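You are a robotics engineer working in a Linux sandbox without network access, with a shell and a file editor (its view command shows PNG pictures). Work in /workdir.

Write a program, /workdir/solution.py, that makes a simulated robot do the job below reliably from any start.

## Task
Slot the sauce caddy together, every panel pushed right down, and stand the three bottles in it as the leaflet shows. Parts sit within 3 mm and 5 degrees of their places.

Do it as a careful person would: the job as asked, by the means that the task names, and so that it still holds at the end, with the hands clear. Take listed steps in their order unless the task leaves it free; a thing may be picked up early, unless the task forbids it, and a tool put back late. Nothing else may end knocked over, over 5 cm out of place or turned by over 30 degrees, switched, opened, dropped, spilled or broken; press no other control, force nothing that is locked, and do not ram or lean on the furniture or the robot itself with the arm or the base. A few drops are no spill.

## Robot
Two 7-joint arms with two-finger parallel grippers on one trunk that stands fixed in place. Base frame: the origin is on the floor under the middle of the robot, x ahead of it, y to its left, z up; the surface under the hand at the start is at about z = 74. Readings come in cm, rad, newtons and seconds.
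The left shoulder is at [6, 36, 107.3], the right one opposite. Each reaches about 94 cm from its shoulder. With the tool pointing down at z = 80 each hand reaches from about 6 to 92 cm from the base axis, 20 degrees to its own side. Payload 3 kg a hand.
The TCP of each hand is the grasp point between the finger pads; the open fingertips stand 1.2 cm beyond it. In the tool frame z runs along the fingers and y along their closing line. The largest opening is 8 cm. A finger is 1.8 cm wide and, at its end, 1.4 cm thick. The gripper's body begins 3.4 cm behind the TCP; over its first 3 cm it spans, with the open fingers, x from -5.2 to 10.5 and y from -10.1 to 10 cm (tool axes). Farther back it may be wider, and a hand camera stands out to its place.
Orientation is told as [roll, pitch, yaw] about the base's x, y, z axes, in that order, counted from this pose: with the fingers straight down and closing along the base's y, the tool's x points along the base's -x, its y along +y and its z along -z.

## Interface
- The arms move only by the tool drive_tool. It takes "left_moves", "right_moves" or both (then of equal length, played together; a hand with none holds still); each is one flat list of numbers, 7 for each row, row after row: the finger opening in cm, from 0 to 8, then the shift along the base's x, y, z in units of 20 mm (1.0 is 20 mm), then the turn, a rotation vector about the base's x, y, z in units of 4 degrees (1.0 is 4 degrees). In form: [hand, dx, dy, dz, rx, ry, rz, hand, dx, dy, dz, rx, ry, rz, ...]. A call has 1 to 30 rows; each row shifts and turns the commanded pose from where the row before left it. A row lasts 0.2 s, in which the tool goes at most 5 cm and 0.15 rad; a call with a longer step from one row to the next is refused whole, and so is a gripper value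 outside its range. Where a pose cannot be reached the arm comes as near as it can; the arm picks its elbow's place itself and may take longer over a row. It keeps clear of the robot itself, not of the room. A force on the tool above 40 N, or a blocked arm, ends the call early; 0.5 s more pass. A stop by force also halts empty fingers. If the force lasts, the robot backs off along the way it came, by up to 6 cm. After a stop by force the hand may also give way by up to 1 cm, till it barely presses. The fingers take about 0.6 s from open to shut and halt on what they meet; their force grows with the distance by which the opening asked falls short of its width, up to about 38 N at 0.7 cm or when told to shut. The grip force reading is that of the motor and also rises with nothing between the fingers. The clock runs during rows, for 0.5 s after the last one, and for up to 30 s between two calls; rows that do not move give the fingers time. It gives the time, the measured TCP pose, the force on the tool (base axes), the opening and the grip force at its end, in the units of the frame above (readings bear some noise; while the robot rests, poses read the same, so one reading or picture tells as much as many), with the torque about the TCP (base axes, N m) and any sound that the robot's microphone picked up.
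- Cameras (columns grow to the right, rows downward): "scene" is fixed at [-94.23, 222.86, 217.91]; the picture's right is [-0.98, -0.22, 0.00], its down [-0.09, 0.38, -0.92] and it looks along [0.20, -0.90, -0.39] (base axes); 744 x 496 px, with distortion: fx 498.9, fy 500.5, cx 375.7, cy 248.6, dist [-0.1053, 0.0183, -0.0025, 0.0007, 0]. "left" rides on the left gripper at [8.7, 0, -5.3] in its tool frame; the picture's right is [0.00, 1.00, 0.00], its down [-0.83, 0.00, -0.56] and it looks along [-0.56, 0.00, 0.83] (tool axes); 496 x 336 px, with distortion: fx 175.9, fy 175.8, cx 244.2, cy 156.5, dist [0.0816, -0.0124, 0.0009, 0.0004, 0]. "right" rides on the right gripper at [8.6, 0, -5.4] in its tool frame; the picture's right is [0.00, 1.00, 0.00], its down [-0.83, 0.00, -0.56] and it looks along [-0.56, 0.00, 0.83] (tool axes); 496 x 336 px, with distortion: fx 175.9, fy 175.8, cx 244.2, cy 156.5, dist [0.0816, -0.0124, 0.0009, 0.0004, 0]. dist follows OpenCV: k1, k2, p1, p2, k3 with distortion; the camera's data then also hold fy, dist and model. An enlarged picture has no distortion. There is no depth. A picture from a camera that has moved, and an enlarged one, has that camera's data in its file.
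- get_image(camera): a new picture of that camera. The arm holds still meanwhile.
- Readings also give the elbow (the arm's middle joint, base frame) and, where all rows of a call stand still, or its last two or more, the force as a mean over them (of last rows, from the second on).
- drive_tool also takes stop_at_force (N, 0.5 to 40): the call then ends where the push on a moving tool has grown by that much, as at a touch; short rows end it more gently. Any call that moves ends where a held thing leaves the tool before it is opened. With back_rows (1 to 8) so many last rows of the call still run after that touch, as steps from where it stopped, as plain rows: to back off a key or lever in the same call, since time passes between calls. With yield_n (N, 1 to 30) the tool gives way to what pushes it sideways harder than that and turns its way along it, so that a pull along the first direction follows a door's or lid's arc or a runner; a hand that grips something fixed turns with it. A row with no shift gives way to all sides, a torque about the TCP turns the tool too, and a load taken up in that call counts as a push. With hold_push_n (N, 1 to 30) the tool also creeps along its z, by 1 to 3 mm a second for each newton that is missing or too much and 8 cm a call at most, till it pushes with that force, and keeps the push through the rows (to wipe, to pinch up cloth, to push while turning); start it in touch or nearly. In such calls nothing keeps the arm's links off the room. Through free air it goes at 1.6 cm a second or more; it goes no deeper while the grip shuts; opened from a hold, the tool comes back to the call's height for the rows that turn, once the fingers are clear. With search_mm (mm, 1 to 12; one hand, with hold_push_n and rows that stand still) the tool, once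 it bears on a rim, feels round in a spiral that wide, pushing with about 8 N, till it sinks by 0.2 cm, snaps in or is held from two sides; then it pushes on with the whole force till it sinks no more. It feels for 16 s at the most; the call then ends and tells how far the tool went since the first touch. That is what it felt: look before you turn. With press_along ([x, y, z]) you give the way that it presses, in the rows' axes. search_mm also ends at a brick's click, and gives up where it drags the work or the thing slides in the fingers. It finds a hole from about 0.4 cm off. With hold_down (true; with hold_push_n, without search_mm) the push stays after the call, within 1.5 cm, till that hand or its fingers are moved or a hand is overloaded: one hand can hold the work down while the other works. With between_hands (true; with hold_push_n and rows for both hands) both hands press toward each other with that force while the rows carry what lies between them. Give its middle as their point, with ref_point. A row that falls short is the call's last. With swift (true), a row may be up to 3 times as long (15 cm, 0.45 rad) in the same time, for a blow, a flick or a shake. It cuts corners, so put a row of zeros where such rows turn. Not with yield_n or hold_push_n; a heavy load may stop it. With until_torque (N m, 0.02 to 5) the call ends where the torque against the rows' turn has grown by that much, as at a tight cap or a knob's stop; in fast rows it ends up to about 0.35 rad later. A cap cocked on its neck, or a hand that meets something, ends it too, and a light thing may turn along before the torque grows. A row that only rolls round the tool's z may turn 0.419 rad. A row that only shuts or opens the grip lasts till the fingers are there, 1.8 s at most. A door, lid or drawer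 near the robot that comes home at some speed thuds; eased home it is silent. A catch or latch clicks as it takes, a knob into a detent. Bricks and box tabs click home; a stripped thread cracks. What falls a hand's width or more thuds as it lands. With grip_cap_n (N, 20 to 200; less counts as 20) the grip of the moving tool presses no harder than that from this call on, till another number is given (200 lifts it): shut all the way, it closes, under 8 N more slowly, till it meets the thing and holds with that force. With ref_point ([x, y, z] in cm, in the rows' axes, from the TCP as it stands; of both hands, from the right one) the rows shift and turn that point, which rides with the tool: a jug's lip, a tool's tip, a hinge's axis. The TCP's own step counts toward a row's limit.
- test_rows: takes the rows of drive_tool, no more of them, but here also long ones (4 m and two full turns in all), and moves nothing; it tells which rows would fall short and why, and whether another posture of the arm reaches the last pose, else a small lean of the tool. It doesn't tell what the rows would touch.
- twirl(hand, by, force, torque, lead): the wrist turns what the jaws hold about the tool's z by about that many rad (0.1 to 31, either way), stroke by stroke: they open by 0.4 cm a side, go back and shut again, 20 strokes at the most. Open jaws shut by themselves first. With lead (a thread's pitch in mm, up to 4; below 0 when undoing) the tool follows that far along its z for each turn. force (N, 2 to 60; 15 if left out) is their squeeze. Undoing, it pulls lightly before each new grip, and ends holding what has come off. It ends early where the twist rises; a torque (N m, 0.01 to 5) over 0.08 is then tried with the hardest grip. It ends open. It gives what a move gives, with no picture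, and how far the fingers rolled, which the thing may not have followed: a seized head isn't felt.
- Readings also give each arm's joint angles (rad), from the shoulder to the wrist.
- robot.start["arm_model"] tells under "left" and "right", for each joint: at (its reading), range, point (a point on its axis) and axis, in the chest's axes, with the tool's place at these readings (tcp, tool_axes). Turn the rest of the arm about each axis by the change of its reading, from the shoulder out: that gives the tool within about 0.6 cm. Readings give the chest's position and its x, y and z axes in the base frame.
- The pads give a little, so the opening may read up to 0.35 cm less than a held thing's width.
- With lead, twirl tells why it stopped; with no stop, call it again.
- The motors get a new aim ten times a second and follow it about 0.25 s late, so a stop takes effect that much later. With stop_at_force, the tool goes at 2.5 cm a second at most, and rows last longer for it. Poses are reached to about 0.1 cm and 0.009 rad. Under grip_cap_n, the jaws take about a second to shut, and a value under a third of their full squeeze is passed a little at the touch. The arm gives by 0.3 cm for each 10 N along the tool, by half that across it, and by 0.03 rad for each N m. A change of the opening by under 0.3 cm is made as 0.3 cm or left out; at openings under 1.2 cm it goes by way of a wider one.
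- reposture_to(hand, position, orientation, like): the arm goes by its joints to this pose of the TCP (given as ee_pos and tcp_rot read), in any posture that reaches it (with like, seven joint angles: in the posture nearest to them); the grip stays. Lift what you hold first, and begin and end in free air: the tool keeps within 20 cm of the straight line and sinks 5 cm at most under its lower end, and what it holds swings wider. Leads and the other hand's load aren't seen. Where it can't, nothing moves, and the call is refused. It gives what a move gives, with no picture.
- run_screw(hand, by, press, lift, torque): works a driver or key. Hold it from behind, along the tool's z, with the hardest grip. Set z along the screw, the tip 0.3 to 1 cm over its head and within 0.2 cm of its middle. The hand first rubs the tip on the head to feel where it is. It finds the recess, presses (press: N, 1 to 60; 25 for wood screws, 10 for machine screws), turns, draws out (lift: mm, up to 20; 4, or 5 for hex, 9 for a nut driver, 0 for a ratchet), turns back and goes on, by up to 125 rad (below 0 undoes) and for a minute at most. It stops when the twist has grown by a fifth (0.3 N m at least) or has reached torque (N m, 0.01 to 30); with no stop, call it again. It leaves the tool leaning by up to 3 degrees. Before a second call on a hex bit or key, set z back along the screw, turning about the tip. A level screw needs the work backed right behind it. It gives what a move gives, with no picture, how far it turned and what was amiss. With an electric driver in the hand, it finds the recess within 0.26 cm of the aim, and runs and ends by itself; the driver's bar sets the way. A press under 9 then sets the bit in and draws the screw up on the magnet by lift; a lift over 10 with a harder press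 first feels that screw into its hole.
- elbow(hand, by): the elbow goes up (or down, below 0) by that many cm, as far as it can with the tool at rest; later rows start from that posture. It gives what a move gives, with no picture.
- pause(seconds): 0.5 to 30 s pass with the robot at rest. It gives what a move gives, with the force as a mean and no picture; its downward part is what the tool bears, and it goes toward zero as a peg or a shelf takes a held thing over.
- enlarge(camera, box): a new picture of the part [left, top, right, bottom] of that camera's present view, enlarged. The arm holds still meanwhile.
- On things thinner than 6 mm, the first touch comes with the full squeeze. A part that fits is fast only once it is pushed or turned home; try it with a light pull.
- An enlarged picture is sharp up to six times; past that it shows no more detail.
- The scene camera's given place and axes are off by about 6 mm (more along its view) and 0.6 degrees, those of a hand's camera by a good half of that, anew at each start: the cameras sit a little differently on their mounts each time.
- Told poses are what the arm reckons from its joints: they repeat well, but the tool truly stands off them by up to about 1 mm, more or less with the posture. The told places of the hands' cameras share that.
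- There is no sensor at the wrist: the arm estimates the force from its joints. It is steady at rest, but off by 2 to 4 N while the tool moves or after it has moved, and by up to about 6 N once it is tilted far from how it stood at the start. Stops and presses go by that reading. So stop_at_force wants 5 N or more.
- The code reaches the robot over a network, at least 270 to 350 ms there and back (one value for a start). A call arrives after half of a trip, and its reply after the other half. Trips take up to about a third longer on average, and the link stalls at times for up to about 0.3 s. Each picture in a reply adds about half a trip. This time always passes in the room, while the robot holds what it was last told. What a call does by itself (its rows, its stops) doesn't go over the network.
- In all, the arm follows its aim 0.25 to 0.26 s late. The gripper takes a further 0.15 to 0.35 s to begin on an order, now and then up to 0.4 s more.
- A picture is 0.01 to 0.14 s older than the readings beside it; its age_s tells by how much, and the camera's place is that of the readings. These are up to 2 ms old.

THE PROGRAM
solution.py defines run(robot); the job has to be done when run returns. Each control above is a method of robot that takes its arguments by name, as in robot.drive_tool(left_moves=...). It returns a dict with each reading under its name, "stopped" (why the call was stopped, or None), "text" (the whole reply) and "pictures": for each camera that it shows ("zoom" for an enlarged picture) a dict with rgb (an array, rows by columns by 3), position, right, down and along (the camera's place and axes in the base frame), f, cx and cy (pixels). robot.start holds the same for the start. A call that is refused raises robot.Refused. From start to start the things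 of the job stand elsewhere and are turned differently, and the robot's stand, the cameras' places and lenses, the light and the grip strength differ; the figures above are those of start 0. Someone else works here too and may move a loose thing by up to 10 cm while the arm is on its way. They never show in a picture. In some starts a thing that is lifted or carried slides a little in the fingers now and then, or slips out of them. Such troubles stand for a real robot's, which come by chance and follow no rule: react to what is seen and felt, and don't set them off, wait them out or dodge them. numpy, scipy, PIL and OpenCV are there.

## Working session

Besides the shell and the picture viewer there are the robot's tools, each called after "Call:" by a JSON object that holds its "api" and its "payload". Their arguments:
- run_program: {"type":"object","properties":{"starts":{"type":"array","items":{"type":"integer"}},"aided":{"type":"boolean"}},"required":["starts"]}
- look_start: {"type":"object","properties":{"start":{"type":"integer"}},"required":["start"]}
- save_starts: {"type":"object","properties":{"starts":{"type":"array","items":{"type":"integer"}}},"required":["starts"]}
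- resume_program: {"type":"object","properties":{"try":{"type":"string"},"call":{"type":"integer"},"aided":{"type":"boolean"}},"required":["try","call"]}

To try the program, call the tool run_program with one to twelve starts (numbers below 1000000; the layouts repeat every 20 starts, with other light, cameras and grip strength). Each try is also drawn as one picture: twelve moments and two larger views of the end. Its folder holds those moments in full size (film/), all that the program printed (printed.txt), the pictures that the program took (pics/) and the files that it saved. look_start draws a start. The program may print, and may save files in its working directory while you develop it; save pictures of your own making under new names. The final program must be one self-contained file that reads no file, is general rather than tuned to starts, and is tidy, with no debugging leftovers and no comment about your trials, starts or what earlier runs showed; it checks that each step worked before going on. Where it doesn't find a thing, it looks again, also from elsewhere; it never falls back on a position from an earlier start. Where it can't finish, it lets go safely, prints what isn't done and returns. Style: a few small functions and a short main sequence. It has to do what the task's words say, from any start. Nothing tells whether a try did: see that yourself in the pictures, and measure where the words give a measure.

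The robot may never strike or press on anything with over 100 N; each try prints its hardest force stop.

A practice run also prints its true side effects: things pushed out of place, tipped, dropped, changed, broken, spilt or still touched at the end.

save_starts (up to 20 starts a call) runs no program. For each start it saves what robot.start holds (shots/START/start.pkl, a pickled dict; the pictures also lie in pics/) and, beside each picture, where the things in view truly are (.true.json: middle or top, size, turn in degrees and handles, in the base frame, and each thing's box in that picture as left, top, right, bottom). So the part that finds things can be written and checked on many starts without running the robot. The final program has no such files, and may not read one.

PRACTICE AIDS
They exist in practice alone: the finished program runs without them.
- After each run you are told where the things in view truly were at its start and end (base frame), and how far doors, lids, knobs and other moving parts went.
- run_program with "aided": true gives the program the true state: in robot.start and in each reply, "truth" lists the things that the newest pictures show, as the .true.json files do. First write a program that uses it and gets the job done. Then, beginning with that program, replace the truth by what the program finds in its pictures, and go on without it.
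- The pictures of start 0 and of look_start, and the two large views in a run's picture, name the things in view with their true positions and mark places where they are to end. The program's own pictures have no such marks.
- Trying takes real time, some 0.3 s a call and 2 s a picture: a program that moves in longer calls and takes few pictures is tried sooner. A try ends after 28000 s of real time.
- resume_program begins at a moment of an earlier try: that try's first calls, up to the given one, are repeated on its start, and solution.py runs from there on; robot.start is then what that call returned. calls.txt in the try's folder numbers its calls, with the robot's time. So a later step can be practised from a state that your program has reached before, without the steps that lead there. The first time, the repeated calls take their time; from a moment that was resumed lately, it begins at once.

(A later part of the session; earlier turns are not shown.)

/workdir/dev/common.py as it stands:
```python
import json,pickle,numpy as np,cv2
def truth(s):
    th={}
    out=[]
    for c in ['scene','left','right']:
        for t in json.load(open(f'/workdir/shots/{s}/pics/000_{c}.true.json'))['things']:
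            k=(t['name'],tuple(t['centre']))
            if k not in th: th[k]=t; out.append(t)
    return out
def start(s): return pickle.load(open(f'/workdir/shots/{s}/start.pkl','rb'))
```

View /tmp/m0.png

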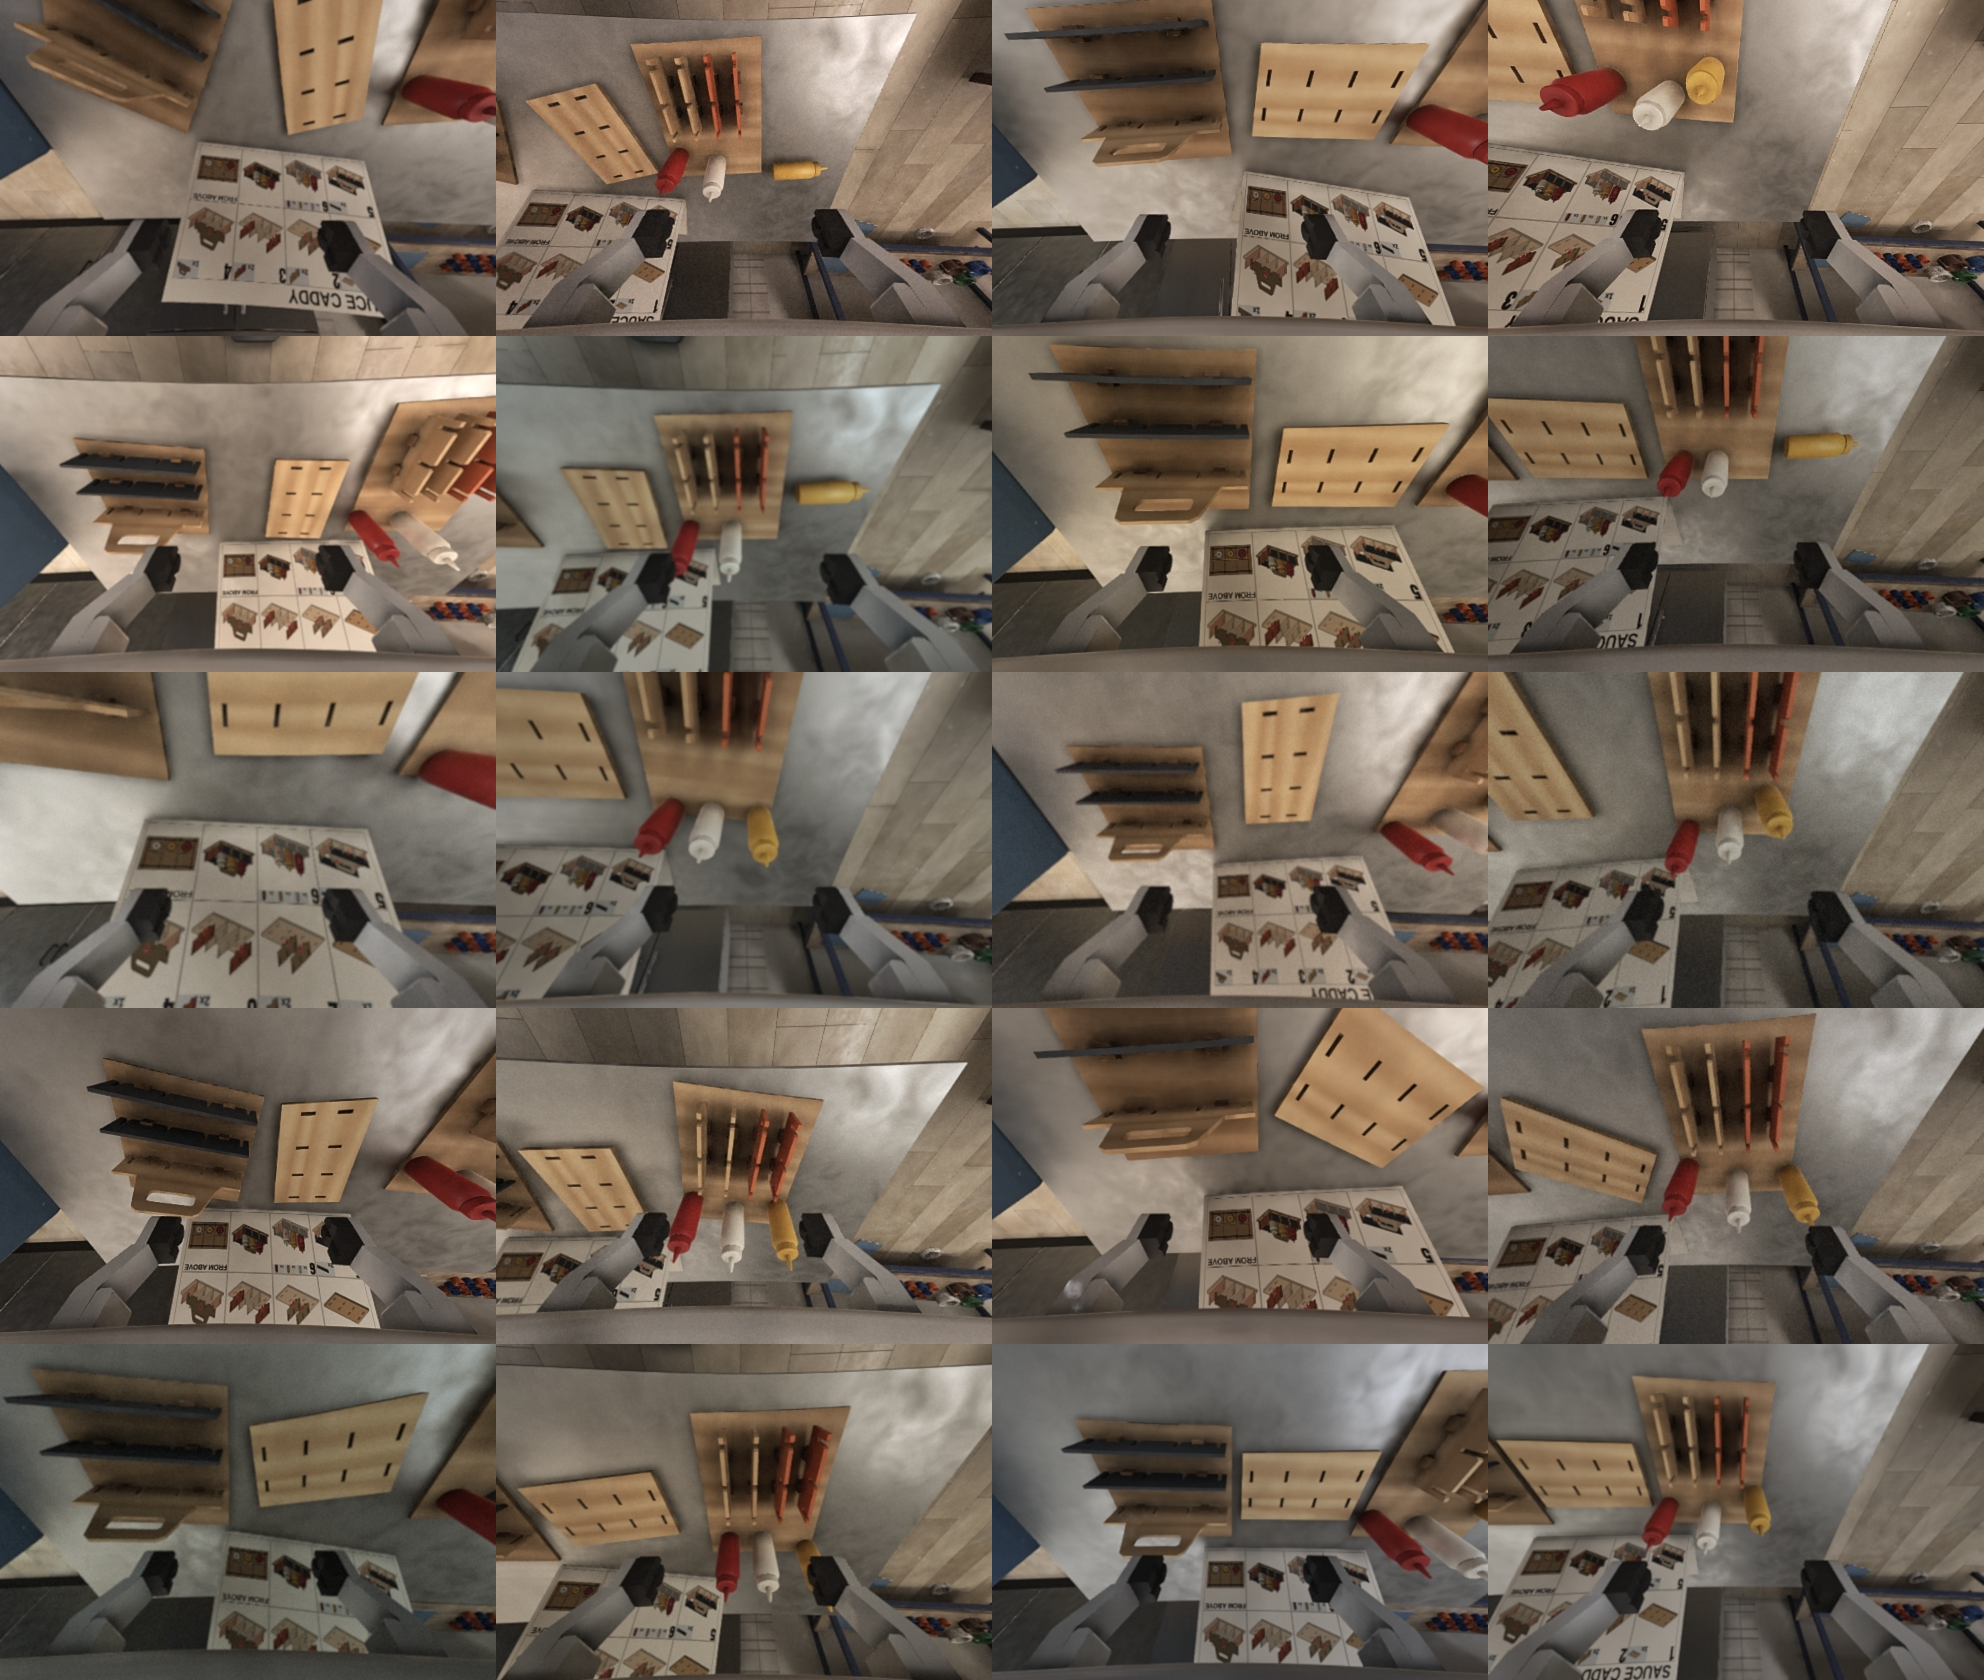

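```bash
cd /workdir/dev; python3 -c "
from common import *
for s in range(20):
    T=truth(s)
    def g(n): 
        l=[t for t in T if t['name'].startswith(n)]
        return ' '.join('%.0f,%.0f,%.0f%s'%(t['centre'][0],t['centre'][1],t['yaw'],'L' if t['tilt']>10 else '') for t in l) or '-'
    print(s,'| F',g('caddy floor'),'| D',g('caddy div'),'| R',g('caddy rail'),'| L',g('sauce'),'| K',g('ket'),'| Ma',g('may'),'| Mu',g('mus'), len(T))
"
cat > /workdir/solution.py <<'E'
import numpy as np, pickle
from scipy.spatial.transform import Rotation as Rot
R0=np.diag([-1.,1,-1])
def run(robot):
    st=dict(robot.start)
    def pose(h): return np.array(st[h+'_ee_pos']), Rot.from_euler('xyz',st[h+'_tcp_rot'])
    def go(h,p,rpy,g=8):
        p0,r0=pose(h); d=np.array(p)-p0; rv=(Rot.from_euler('xyz',np.radians(rpy))*r0.inv()).as_rotvec()
        n=int(max(1,np.ceil(np.linalg.norm(d)/3),np.ceil(np.linalg.norm(rv)/.12)))
        r=robot.drive_tool(**{h+'_moves':[float(x) for x in ([g]+list(d/2/n)+list(np.degrees(rv)/4/n))]*n})
        st.update(r); print(r['text']); print(list(r.keys()), list(r['pictures']))
        return r
    go('right',[58,-10,100],[0,-25,0])
    r=robot.get_image(camera='right'); print(r['text']); print(list(r.keys()))
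    for box in ([124,80,372,248],[150,100,274,200],[230,100,354,200],[150,170,274,270],[230,170,354,270]):
        r=robot.enlarge(camera='right',box=box); print(r['text'], {k:(v if k!='rgb' else v.shape) for k,v in r['pictures']['zoom'].items()})
    r=robot.enlarge(camera='scene',box=[110,240,260,360]); print(r['text'])
E
```

```text
0 | F 63,-1,14 | D 58,26,-86 | R 60,-34,-117 | L 91,-7,-97 | K 67,17,51 | Ma 69,27,-86 | Mu 71,49,5L 14
1 | F 58,-10,-92 | D 52,19,-94 | R 58,-40,-85 | L 88,-5,-101 | K 62,8,97 | Ma 64,18,-94 | Mu 60,26,-82 14
2 | F 60,9,-2 | D 53,34,-89 | R 57,-27,-94 | L - | K 64,24,-99 | Ma 64,35,-89 | Mu 52,56,-176L 13
3 | F 66,-2,-90 | D 58,27,-90 | R 62,-31,-90 | L 90,-7,-87 | K 69,19,-90 | Ma 69,27,-90 | Mu 65,48,2L 14
4 | F 54,-6,-91 | D 51,23,-96 | R 52,-38,-96 | L 84,-12,-93 | K 64,14,85 | Ma 65,22,27 | Mu 66,31,158 14
5 | F 58,-1,-177 | D 58,36,-92 | R 67,-30,-89 | L - | K 73,27,-56 | Ma 70,36,-92 | Mu 65,43,-159 13
6 | F 70,-5,-178 | D 63,26,-97 | R 67,-31,-101 | L 95,-14,-93 | K 71,15,54 | Ma 74,24,-97 | Mu 73,35,89 14
7 | F 64,-1,-116 | D 58,29,-86 | R 61,-31,-85 | L 93,-7,-85 | K 66,19,-76 | Ma 69,30,-86 | Mu 67,41,-22 14
8 | F 58,3,-82 | D 54,34,-88 | R 59,-26,-93 | L 88,3,-101 | K 66,27,-88 | Ma 65,35,-88 | Mu 68,45,-93 14
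9 | F 58,6,-90 | D 56,33,-91 | R 59,-21,-91 | L 86,5,-90 | K 65,22,8 | Ma 67,33,-91 | Mu 62,43,-156 14
10 | F 63,6,-92 | D 58,33,-90 | R 62,-22,-85 | L - | K 64,24,35 | Ma 68,34,-90 | Mu 64,45,42 13
11 | F 60,-5,-89 | D 55,24,-93 | R 57,-36,-105 | L 87,-3,-97 | K 61,13,-49 | Ma 66,23,-93 | Mu 69,34,147 14
12 | F 53,6,-88 | D 50,34,-88 | R 52,-21,-89 | L 85,9,-89 | K 58,24,111 | Ma 61,34,-88 | Mu 54,55,-178L 14
13 | F 55,-4,87 | D 50,24,-90 | R 49,-35,-114 | L 79,-4,-93 | K 58,16,-122 | Ma 61,24,-90 | Mu 55,46,1L 14
14 | F 58,-0,176 | D 54,28,-91 | R 57,-27,-93 | L - | K 65,17,143 | Ma 65,28,-91 | Mu 70,39,-172 13
15 | F 59,-6,-100 | D 55,24,-90 | R 59,-36,-89 | L 88,-4,-89 | K 62,14,-47 | Ma 66,24,-90 | Mu 80,41,-61L 14
16 | F 50,-14,-99 | D 44,14,-88 | R 46,-42,-90 | L 75,-14,-91 | K 58,4,178 | Ma 54,14,-88 | Mu 69,26,92L 14
17 | F 54,-12,-13 | D 55,26,-91 | R 62,-40,-86 | L - | K 65,15,26 | Ma 66,26,-91 | Mu 68,34,80 13
18 | F 69,-16,-86 | D 62,14,-92 | R 67,-46,-94 | L - | K 78,6,-91 | Ma 73,14,-92 | Mu 74,24,-13 13
19 | F 58,-12,-78 | D 54,18,-86 | R 57,-40,-86 | L 86,-9,-89 | K 66,12,-86 | Ma 65,19,-86 | Mu 63,28,-66 14
```

Call:
{"api": "run_program", "payload": {"starts": [0], "aided": true}}

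```text
start 0: the program ran to its end; ended at 5 s after 8 calls; force stops 0; side effects: none; picture: runs/003_start0/film.png
truly, at the start (base frame, cm): caddy floor middle [63.0, -0.6, 74.7], turned 14.0 degrees; end panel middle [51.0, 32.4, 78.2], turned -86.0 degrees; divider panel middle [51.6, 23.2, 78.2], turned -86.0 degrees; divider panel middle [51.9, 18.6, 78.2], turned -86.0 degrees; end panel middle [51.3, 27.8, 78.2], turned -86.0 degrees; side rail middle [50.6, -29.5, 77.7], turned -117.0 degrees; side rail middle [56.0, -32.2, 77.7], turned -117.0 degrees; handle panel middle [63.1, -35.8, 81.5], turned -117.0 degrees; ketchup bottle middle [66.9, 17.2, 82.1], turned 51.0 degrees; mustard bottle middle [71.0, 49.0, 76.4], turned 5.0 degrees; mayonnaise bottle middle [68.9, 26.6, 82.1], turned -86.0 degrees; sauce caddy leaflet middle [91.3, -6.9, 87.3], turned -97.0 degrees; caddy divider board middle [58.0, 25.9, 75.4], turned -86.0 degrees; caddy rail board middle [59.5, -34.0, 75.2], turned -117.0 degrees
truly, at the end (base frame, cm): caddy floor middle [63.0, -0.6, 74.7], turned 14.0 degrees; end panel middle [51.0, 32.4, 78.2], turned -86.0 degrees; divider panel middle [51.6, 23.2, 78.2], turned -86.0 degrees; divider panel middle [51.9, 18.6, 78.2], turned -86.0 degrees; end panel middle [51.3, 27.8, 78.2], turned -86.0 degrees; side rail middle [50.6, -29.5, 77.7], turned -117.0 degrees; side rail middle [56.0, -32.2, 77.7], turned -117.0 degrees; handle panel middle [63.1, -35.8, 81.5], turned -117.0 degrees; ketchup bottle middle [66.9, 17.2, 82.1], turned 51.0 degrees; mustard bottle middle [71.0, 49.0, 76.4], turned 5.0 degrees; mayonnaise bottle middle [68.9, 26.6, 82.1], turned -86.0 degrees; caddy rail board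 middle [59.5, -34.0, 75.2], turned -117.0 degrees; caddy divider board middle [58.0, 25.9, 75.4], turned -86.0 degrees; sauce caddy leaflet middle [91.3, -6.9, 87.3], turned -97.0 degrees
ot: [0.002, -0.438, 0.0]
right_wrist_force: [1.0, -0.8, 0.3]
right_torque: [-0.2, 0.13, 0.0]
right_grip_width: 8.02
right_gripper_force: 0.0
right_joint angles: [0.396, 0.059, 0.07, 2.318, -0.499, 0.414, 0.888]
right_elbow: [15.08, -31.6, 138.4]
right joints allow a turn about the tool's z of: [1.222, -4.538]
chest position: [-0.0, 0.0, 107.3]
chest axes: [[1.0, 0.0, 0.0], [0.0, 1.0, 0.0001], [0.0, -0.0001, 1.0]]
['stopped', 'text', 'clock', 'left_ee_pos', 'left_tcp_rot', 'left_wrist_force', 'left_torque', 'left_grip_width', 'left_gripper_force', 'left_joint angles', 'left_elbow', 'right_ee_pos', 'right_tcp_rot', 'right_wrist_force', 'right_torque', 'right_grip_width', 'right_gripper_force', 'right_joint angles', 'right_elbow', "right joints allow a turn about the tool's z of", 'chest position', 'chest axes', 'truth', 'pictures'] []
taken
['stopped', 'text', 'taken', 'truth', 'pictures']
2.00 times; it has an f, cx and cy of its own {'position': array([ 47.79,  -9.99, 101.22]), 'right': array([-0.0028,  1.    ,  0.0021]), 'down': array([ 5.134e-01, -4.000e-04,  8.581e-01]), 'along': array([ 0.8581,  0.0035, -0.5134]), 'f': 352.3, 'cx': 241.1, 'cy': 151.2, 'age_s': 0.135, 'rgb': (331, 496, 3)}
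3.33 times; it has an f, cx and cy of its own {'position': array([ 47.79,  -9.99, 101.22]), 'right': array([-0.0029,  1.    ,  0.002 ]), 'down': array([ 5.135e-01, -2.000e-04,  8.581e-01]), 'along': array([ 0.8581,  0.0036, -0.5135]), 'f': 586.1, 'cx': 352.1, 'cy': 186.6, 'age_s': 0.131, 'rgb': (331, 496, 3)}
3.33 times; it has an f, cx and cy of its own {'position': array([ 47.79,  -9.99, 101.22]), 'right': array([-0.0029,  1.    ,  0.0021]), 'down': array([ 5.134e-01, -2.000e-04,  8.581e-01]), 'along': array([ 0.8581,  0.0036, -0.5134]), 'f': 585.2, 'cx': 94.0, 'cy': 186.5, 'age_s': 0.126, 'rgb': (331, 496, 3)}
3.42 times; it has an f, cx and cy of its own {'position': array([ 47.79,  -9.99, 101.23]), 'right': array([-0.0029,  1.    ,  0.0021]), 'down': array([ 5.134e-01, -2.000e-04,  8.581e-01]), 'along': array([ 0.8581,  0.0036, -0.5134]), 'f': 601.4, 'cx': 354.8, 'cy': -45.1, 'age_s': 0.122, 'rgb': (331, 496, 3)}
3.41 times; it has an f, cx and cy of its own {'position': array([ 47.79,  -9.99, 101.23]), 'right': array([-0.0029,  1.    ,  0.0021]), 'down': array([ 5.134e-01, -2.000e-04,  8.581e-01]), 'along': array([ 0.8581,  0.0036, -0.5134]), 'f': 599.9, 'cx': 90.4, 'cy': -44.7, 'age_s': 0.114, 'rgb': (331, 496, 3)}
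4.02 times; it has an f, cx and cy of its own
```

```bash
cd /workdir; ls -R runs/003_start0; cat runs/003_start0/calls.txt; head -30 runs/003_start0/printed.txt; cat runs/003_start0/pics/003*.json; python3 -c "
import cv2,glob,numpy as np
f=sorted(glob.glob('runs/003_start0/pics/*.png')); print(f)
ims=[cv2.imread(x) for x in f]
print([i.shape for i in ims])
"
```

```text
runs/003_start0:
calls.txt
film
film.png
pics
printed.txt
solution.py

runs/003_start0/film:
00_0s.png
01_0s.png
02_0s.png
03_0s.png
04_0s.png
05_0s.png
06_5s.png
07_5s.png
08_5s.png
09_5s.png
10_5s.png
11_5s.png

runs/003_start0/pics:
000_left.json
000_left.png
000_right.json
000_right.png
000_scene.json
000_scene.png
002_right.json
002_right.png
003_zoom.json
003_zoom.png
004_zoom.json
004_zoom.png
005_zoom.json
005_zoom.png
006_zoom.json
006_zoom.png
007_zoom.json
007_zoom.png
008_zoom.json
008_zoom.png
1 1.7 s drive_tool
2 2.0 s get_image
3 2.5 s enlarge
4 2.9 s enlarge
5 3.4 s enlarge
6 3.9 s enlarge
7 4.3 s enlarge
8 4.9 s enlarge
clock: 1.7
left_ee_pos: [49.4, 33.02, 108.91]
left_tcp_rot: [0.0, 0.002, 0.0]
left_wrist_force: [0.2, 0.9, 0.1]
left_torque: [-0.13, -0.17, 0.18]
left_grip_width: 8.02
left_gripper_force: 0.1
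left_joint angles: [-0.017, -0.354, 0.08, 2.398, 0.031, 1.1, 0.042]
left_elbow: [2.71, 35.29, 139.8]
right_ee_pos: [57.94, -10.0, 100.01]
right_tcp_rot: [0.002, -0.438, 0.0]
right_wrist_force: [1.0, -0.8, 0.3]
right_torque: [-0.2, 0.13, 0.0]
right_grip_width: 8.02
right_gripper_force: 0.0
right_joint angles: [0.396, 0.059, 0.07, 2.318, -0.499, 0.414, 0.888]
right_elbow: [15.08, -31.6, 138.4]
right joints allow a turn about the tool's z of: [1.222, -4.538]
chest position: [-0.0, 0.0, 107.3]
chest axes: [[1.0, 0.0, 0.0], [0.0, 1.0, 0.0001], [0.0, -0.0001, 1.0]]
['stopped', 'text', 'clock', 'left_ee_pos', 'left_tcp_rot', 'left_wrist_force', 'left_torque', 'left_grip_width', 'left_gripper_force', 'left_joint angles', 'left_elbow', 'right_ee_pos', 'right_tcp_rot', 'right_wrist_force', 'right_torque', 'right_grip_width', 'right_gripper_force', 'right_joint angles', 'right_elbow', "right joints allow a turn about the tool's z of", 'chest position', 'chest axes', 'truth', 'pictures'] []
taken
['stopped', 'text', 'taken', 'truth', 'pictures']
2.00 times; it has an f, cx and cy of its own {'position': array([ 47.79,  -9.99, 101.22]), 'right': array([-0.0028,  1.    ,  0.0021]), 'down': array([ 5.134e-01, -4.000e-04,  8.581e-01]), 'along': array([ 0.8581,  0.0035, -0.5134]), 'f': 352.3, 'cx': 241.1, 'cy': 151.2, 'age_s': 0.135, 'rgb': (331, 496, 3)}
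3.33 times; it has an f, cx and cy of its own {'position': array([ 47.79,  -9.99, 101.22]), 'right': array([-0.0029,  1.    ,  0.002 ]), 'down': array([ 5.135e-01, -2.000e-04,  8.581e-01]), 'along': array([ 0.8581,  0.0036, -0.5135]), 'f': 586.1, 'cx': 352.1, 'cy': 186.6, 'age_s': 0.131, 'rgb': (331, 496, 3)}
3.33 times; it has an f, cx and cy of its own {'position': array([ 47.79,  -9.99, 101.22]), 'right': array([-0.0029,  1.    ,  0.0021]), 'down': array([ 5.134e-01, -2.000e-04,  8.581e-01]), 'along': array([ 0.8581,  0.0036, -0.5134]), 'f': 585.2, 'cx': 94.0, 'cy': 186.5, 'age_s': 0.126, 'rgb': (331, 496, 3)}
3.42 times; it has an f, cx and cy of its own {'position': array([ 47.79,  -9.99, 101.23]), 'right': array([-0.0029,  1.    ,  0.0021]), 'down': array([ 5.134e-01, -2.000e-04,  8.581e-01]), 'along': array([ 0.8581,  0.0036, -0.5134]), 'f': 601.4, 'cx': 354.8, 'cy': -45.1, 'age_s': 0.122, 'rgb': (331, 496, 3)}
3.41 times; it has an f, cx and cy of its own {'position': array([ 47.79,  -9.99, 101.23]), 'right': array([-0.0029,  1.    ,  0.0021]), 'down': array([ 5.134e-01, -2.000e-04,  8.581e-01]), 'along': array([ 0.8581,  0.0036, -0.5134]), 'f': 599.9, 'cx': 90.4, 'cy': -44.7, 'age_s': 0.114, 'rgb': (331, 496, 3)}
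4.02 times; it has an f, cx and cy of its own
{"position": [47.79, -9.99, 101.22], "right": [-0.0028, 1.0, 0.0021], "down": [0.5134, -0.0004, 0.8581], "along": [0.8581, 0.0035, -0.5134], "f": 352.3, "cx": 241.1, "cy": 151.2, "age_s": 0.135}['runs/003_start0/pics/000_left.png', 'runs/003_start0/pics/000_right.png', 'runs/003_start0/pics/000_scene.png', 'runs/003_start0/pics/002_right.png', 'runs/003_start0/pics/003_zoom.png', 'runs/003_start0/pics/004_zoom.png', 'runs/003_start0/pics/005_zoom.png', 'runs/003_start0/pics/006_zoom.png', 'runs/003_start0/pics/007_zoom.png', 'runs/003_start0/pics/008_zoom.png']
[(336, 496, 3), (336, 496, 3), (496, 744, 3), (336, 496, 3), (331, 496, 3), (331, 496, 3), (331, 496, 3), (331, 496, 3), (331, 496, 3), (500, 744, 3)]
```

View /workdir/runs/003_start0/film.png

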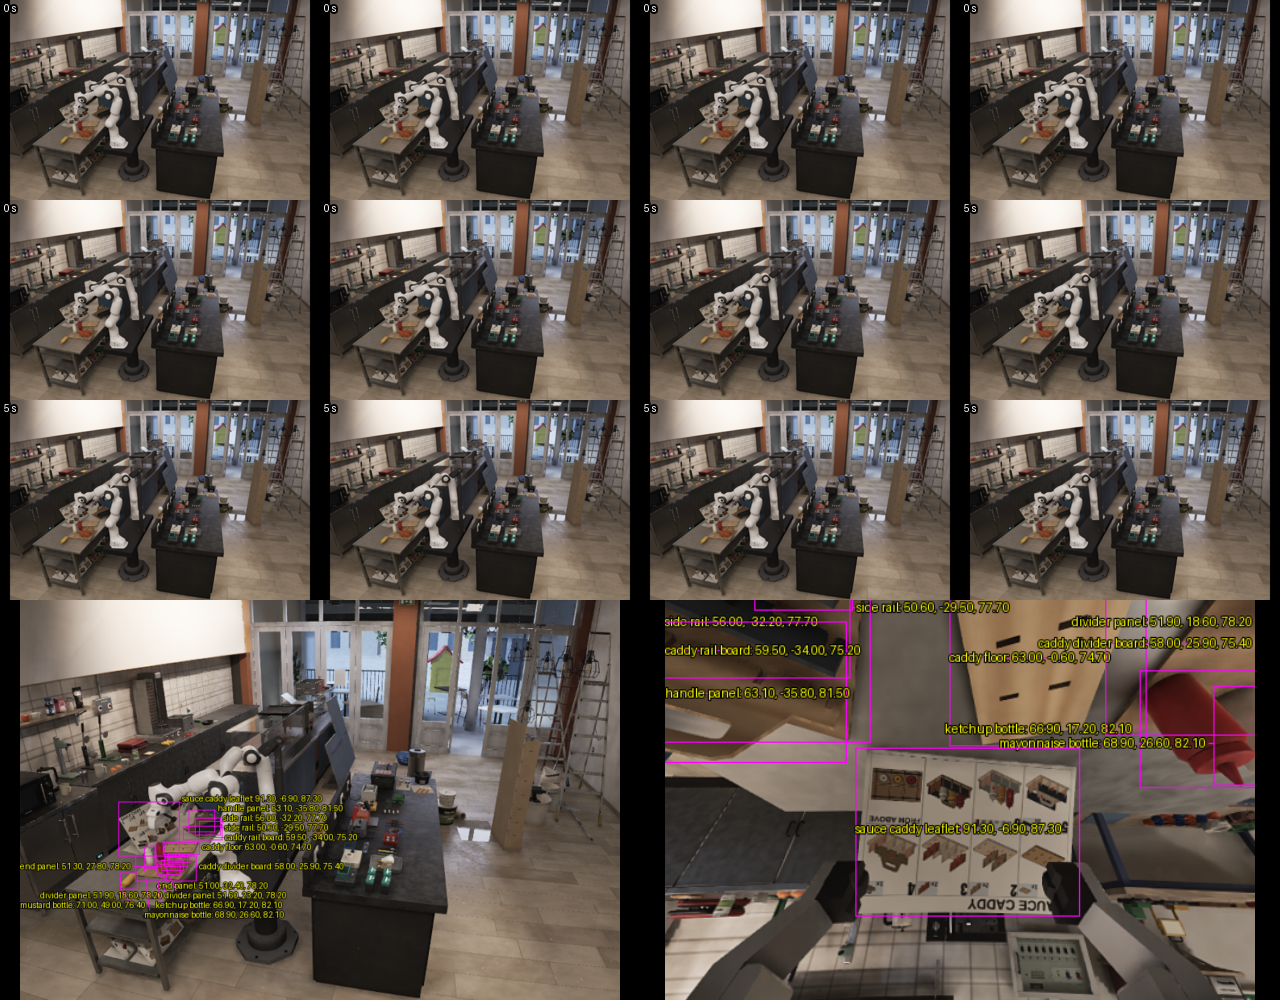

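```bash
cd /workdir; python3 -c "
import cv2,glob,numpy as np
ims=[cv2.resize(cv2.imread(f'runs/003_start0/pics/00{i}_zoom.png')[::-1,::-1],None,fx=1.7,fy=1.7,interpolation=cv2.INTER_CUBIC) for i in (7,6,5,4)]
cv2.imwrite('/tmp/a.png',np.vstack([np.hstack(ims[:2]),np.hstack(ims[2:])]))
"
```

```text
(no output)
```

View /tmp/a.png

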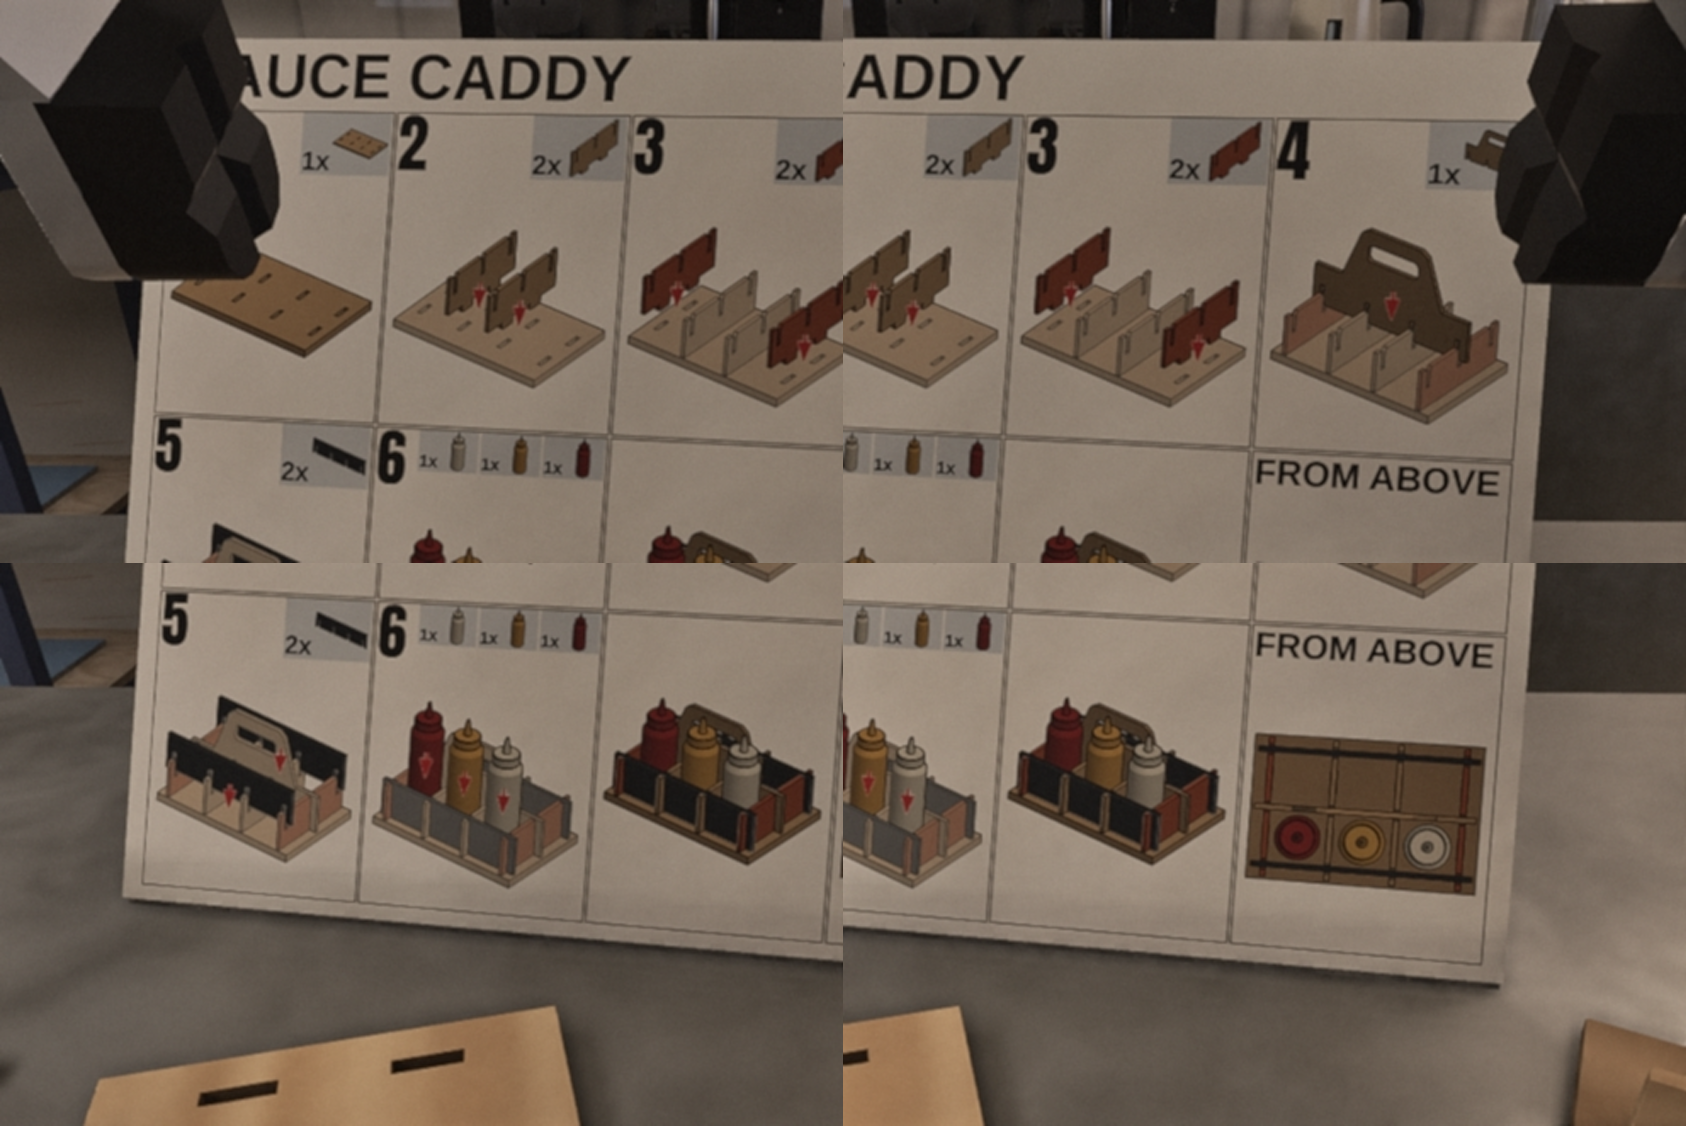

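```bash
cd /workdir; cat > dev/xlib.py <<'E'
import numpy as np, pickle
from scipy.spatial.transform import Rotation as Rot
R0=np.diag([-1.,1,-1])
class X:
    def __init__(s,robot):
        s.r=robot; s.st=dict(robot.start); s.log=[]; s.g={h:8. for h in('left','right')}
        s.T={}
        s.note(robot.start)
    def note(s,r):
        s.st.update({k:v for k,v in r.items() if k!='pictures'})
    def pose(s,h): return np.array(s.st[h+'_ee_pos']), Rot.from_euler('xyz',s.st[h+'_tcp_rot'])
    def show(s,h,tag=''):
        st=s.st; print(tag,h,st['clock'],st[h+'_ee_pos'],np.round(np.degrees(st[h+'_tcp_rot']),2),'F',st[h+'_wrist_force'],'T',st[h+'_torque'],'w',st[h+'_grip_width'],st[h+'_gripper_force'],st['stopped'])
    def go(s,h,p,r=None,g=None,step=3,extra=0,**kw):
        if g is not None: s.g[h]=g
        p0,r0=s.pose(h); d=np.array(p)-p0
        if r is None: r=r0
        elif not isinstance(r,Rot): r=Rot.from_euler('xyz',np.radians(r))
        rv=(r*r0.inv()).as_rotvec()
        n=int(max(1,np.ceil(np.linalg.norm(d)/step),np.ceil(np.linalg.norm(rv)/.13)))
        rows=[float(x) for x in ([s.g[h]]+list(d/2/n)+list(np.degrees(rv)/4/n))]*n+[s.g[h],0,0,0,0,0,0]*extra
        res=s.r.drive_tool(**{h+'_moves':rows},**kw)
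        s.note(res); s.show(h,'go %s'%np.round(p,2)); return res
    def grip(s,h,g,n=4,**kw):
        s.g[h]=g
        res=s.r.drive_tool(**{h+'_moves':[g,0,0,0,0,0,0]*n},**kw); s.note(res); s.show(h,'grip'); return res
    def pic(s,h,box=None,tag=''):
        r=s.r.get_image(camera=h) if box is None else s.r.enlarge(camera=h,box=[int(b) for b in box])
        p=dict(list(r['pictures'].values())[0]); p['tag']=tag; p['hand']=h; p['st']={k:v for k,v in s.st.items() if k not in('text','arm_model')}; p['truth']=r.get('truth')
        s.log.append(p); return p
    def save(s,name='log.pkl'): pickle.dump(s.log,open(name,'wb'))
E
cat > solution.py <<'E'
import sys,os; sys.path.insert(0,'/workdir/dev')
from xlib import *
def run(robot):
    print(os.getcwd())
    x=X(robot)
    x.go('left',[51,30,104],[0,0,0])
    x.go('right',[64,-1.9,97],[0,30,0])
    x.pic('right',tag='floor')
    x.pic('right',[124,80,372,248],'floor')
    x.pic('right',[124,100,248,184],'floor')
    x.pic('right',[248,100,372,184],'floor')
    x.go('right',[50,-25,102],[0,0,0])
    x.go('left',[51.25,19.9,90],[0,0,0],g=3)
    x.pic('left',tag='pre'); x.pic('left',[165,60,331,172],'pre')
    x.go('left',[51.25,19.9,80.3],[0,0,0],step=1.5)
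    x.grip('left',0)
    x.pic('left',tag='grip')
    x.go('left',[51.25,19.9,92],[0,0,0],step=1.5)
    x.pic('left',tag='lift')
    x.go('left',[51.25,12,100],[0,0,0])
    x.go('right',[51.25,-25,102],[0,0,90])
    x.go('right',[51.25,-8,102],[0,-40,90])
    x.pic('right',tag='side')
    x.pic('right',[165,100,331,212],'side')
    x.pic('right',[165,160,331,272],'side')
    x.pic('left',tag='side')
    x.save()
E
```

```text
(no output)
```

Call:
{"api": "run_program", "payload": {"starts": [3], "aided": true}}

```text
start 3: the program ran to its end; ended at 31 s after 22 calls; force stops 0; side effects: sc divider1 is still touched; picture: runs/004_start3/film.png
truly, at the start (base frame, cm): caddy floor middle [65.6, -1.9, 74.7], turned -90.0 degrees; end panel middle [51.3, 33.7, 78.2], turned -90.0 degrees; divider panel middle [51.3, 24.5, 78.2], turned -90.0 degrees; divider panel middle [51.2, 19.9, 78.2], turned -90.0 degrees; end panel middle [51.3, 29.1, 78.2], turned -90.0 degrees; side rail middle [51.6, -31.2, 77.7], turned -90.0 degrees; side rail middle [57.6, -31.2, 77.7], turned -90.0 degrees; handle panel middle [65.6, -31.1, 81.5], turned -90.0 degrees; ketchup bottle middle [68.7, 19.2, 82.1], turned -90.0 degrees; mustard bottle middle [65.2, 48.4, 76.4], turned 2.0 degrees; mayonnaise bottle middle [68.8, 26.7, 82.1], turned -90.0 degrees; caddy rail board middle [61.6, -31.2, 75.2], turned -90.0 degrees; caddy divider board middle [57.8, 26.8, 75.4], turned -90.0 degrees; sauce caddy leaflet middle [90.0, -7.1, 87.3], turned -87.0 degrees
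truly, at the end (base frame, cm): caddy floor middle [65.6, -1.9, 74.7], turned -90.0 degrees; end panel middle [51.3, 33.7, 78.2], turned -90.0 degrees; divider panel middle [51.3, 24.5, 78.2], turned -90.0 degrees; divider panel middle [51.2, 12.1, 97.8], turned -90.0 degrees; end panel middle [51.3, 29.1, 78.2], turned -90.0 degrees; side rail middle [51.6, -31.2, 77.7], turned -90.0 degrees; side rail middle [57.6, -31.2, 77.7], turned -90.0 degrees; handle panel middle [65.6, -31.1, 81.5], turned -90.0 degrees; ketchup bottle middle [68.7, 19.3, 82.1], turned -90.0 degrees; mustard bottle middle [65.2, 48.4, 76.4], turned 2.0 degrees; mayonnaise bottle middle [68.8, 26.8, 82.1], turned -90.0 degrees; caddy divider board middle [57.8, 26.8, 75.4], turned -90.0 degrees; caddy rail board middle [61.6, -31.2, 75.2], turned -90.0 degrees; sauce caddy leaflet middle [90.0, -7.1, 87.3], turned -87.0 degrees
/workdir/runs/004_start3
go [ 51  30 104] left 1.6 [51.04, 29.97, 103.92] [ 0.   -0.11  0.  ] F [0.5, -0.3, -0.4] T [0.2, 0.07, 0.08] w 7.99 0.2 None
go [64.  -1.9 97. ] right 4.6 [63.95, -2.03, 97.13] [ 0.   30.19 -0.23] F [-0.5, -0.6, -0.5] T [0.46, 0.01, -0.2] w 7.99 0.1 None
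go [ 50 -25 102] right 10.5 [50.07, -24.88, 101.95] [-0.06 -0.11  0.17] F [-0.6, 0.1, 0.7] T [0.12, 0.03, 0.03] w 7.99 0.0 None
go [51.25 19.9  90.  ] left 12.6 [51.24, 19.9, 89.96] [0.17 0.23 0.  ] F [0.4, 0.5, 0.2] T [0.06, 0.19, 0.02] w 3.01 0.2 None
go [51.25 19.9  80.3 ] left 15.9 [51.3, 19.95, 80.34] [ 0.11 -0.11  0.06] F [0.1, 0.2, 1.0] T [-0.05, -0.05, 0.05] w 3.01 0.0 None
grip left 18.1 [51.29, 19.95, 80.37] [ 0.11 -0.11  0.  ] F [0.3, -0.1, 1.0] T [-0.04, -0.13, 0.02] w 0.59 20.9 None
go [51.25 19.9  92.  ] left 21.0 [51.27, 19.86, 91.98] [ 0.11 -0.11  0.06] F [0.7, 0.0, -1.5] T [0.11, 0.15, -0.06] w 0.59 20.9 None
go [ 51.25  12.   100.  ] left 23.3 [51.22, 11.99, 99.89] [-0.29 -0.06  0.11] F [0.6, 0.9, -0.2] T [0.05, 0.15, 0.1] w 0.59 20.8 None
go [ 51.25 -25.   102.  ] right 26.8 [51.18, -25.01, 101.9] [ 0.11  0.   90.13] F [-0.8, -0.9, -0.9] T [0.35, 0.11, 0.01] w 7.99 0.0 None
go [ 51.25  -8.   102.  ] right 28.9 [51.22, -7.87, 102.07] [ -0.11 -39.99  89.73] F [-0.9, 0.3, -1.2] T [0.16, 0.09, -0.16] w 7.99 0.0 None
```

```bash
cd /workdir; cat > dev/mont.py <<'E'
import sys,pickle,cv2,numpy as np
def mont(ims,cols,scale=1.0,out='/tmp/a.png',labels=None):
    ims=[cv2.resize(i,None,fx=scale,fy=scale,interpolation=cv2.INTER_CUBIC if scale>1 else cv2.INTER_AREA) for i in ims]
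    H=max(i.shape[0] for i in ims);W=max(i.shape[1] for i in ims)
    rows=(len(ims)+cols-1)//cols
    M=np.zeros((rows*H,cols*W,3),np.uint8)
    for k,i in enumerate(ims):
        r,c=divmod(k,cols); M[r*H:r*H+i.shape[0],c*W:c*W+i.shape[1]]=i
        if labels: cv2.putText(M,str(labels[k]),(c*W+3,r*H+14),cv2.FONT_HERSHEY_SIMPLEX,.45,(0,255,0),1)
    cv2.imwrite(out,M[:,:,::-1])
if __name__=='__main__':
    L=pickle.load(open(sys.argv[1],'rb'))
    idx=eval(sys.argv[2]) if len(sys.argv)>2 and sys.argv[2]!='-' else range(len(L))
    cols=int(sys.argv[3]) if len(sys.argv)>3 else 3
    sc=float(sys.argv[4]) if len(sys.argv)>4 else 1
    mont([L[i]['rgb'] for i in idx],cols,sc,labels=['%d %s'%(i,L[i].get('tag','')) for i in idx])
E
python3 dev/mont.py runs/004_start3/log.pkl - 3
```

```text
(no output)
```

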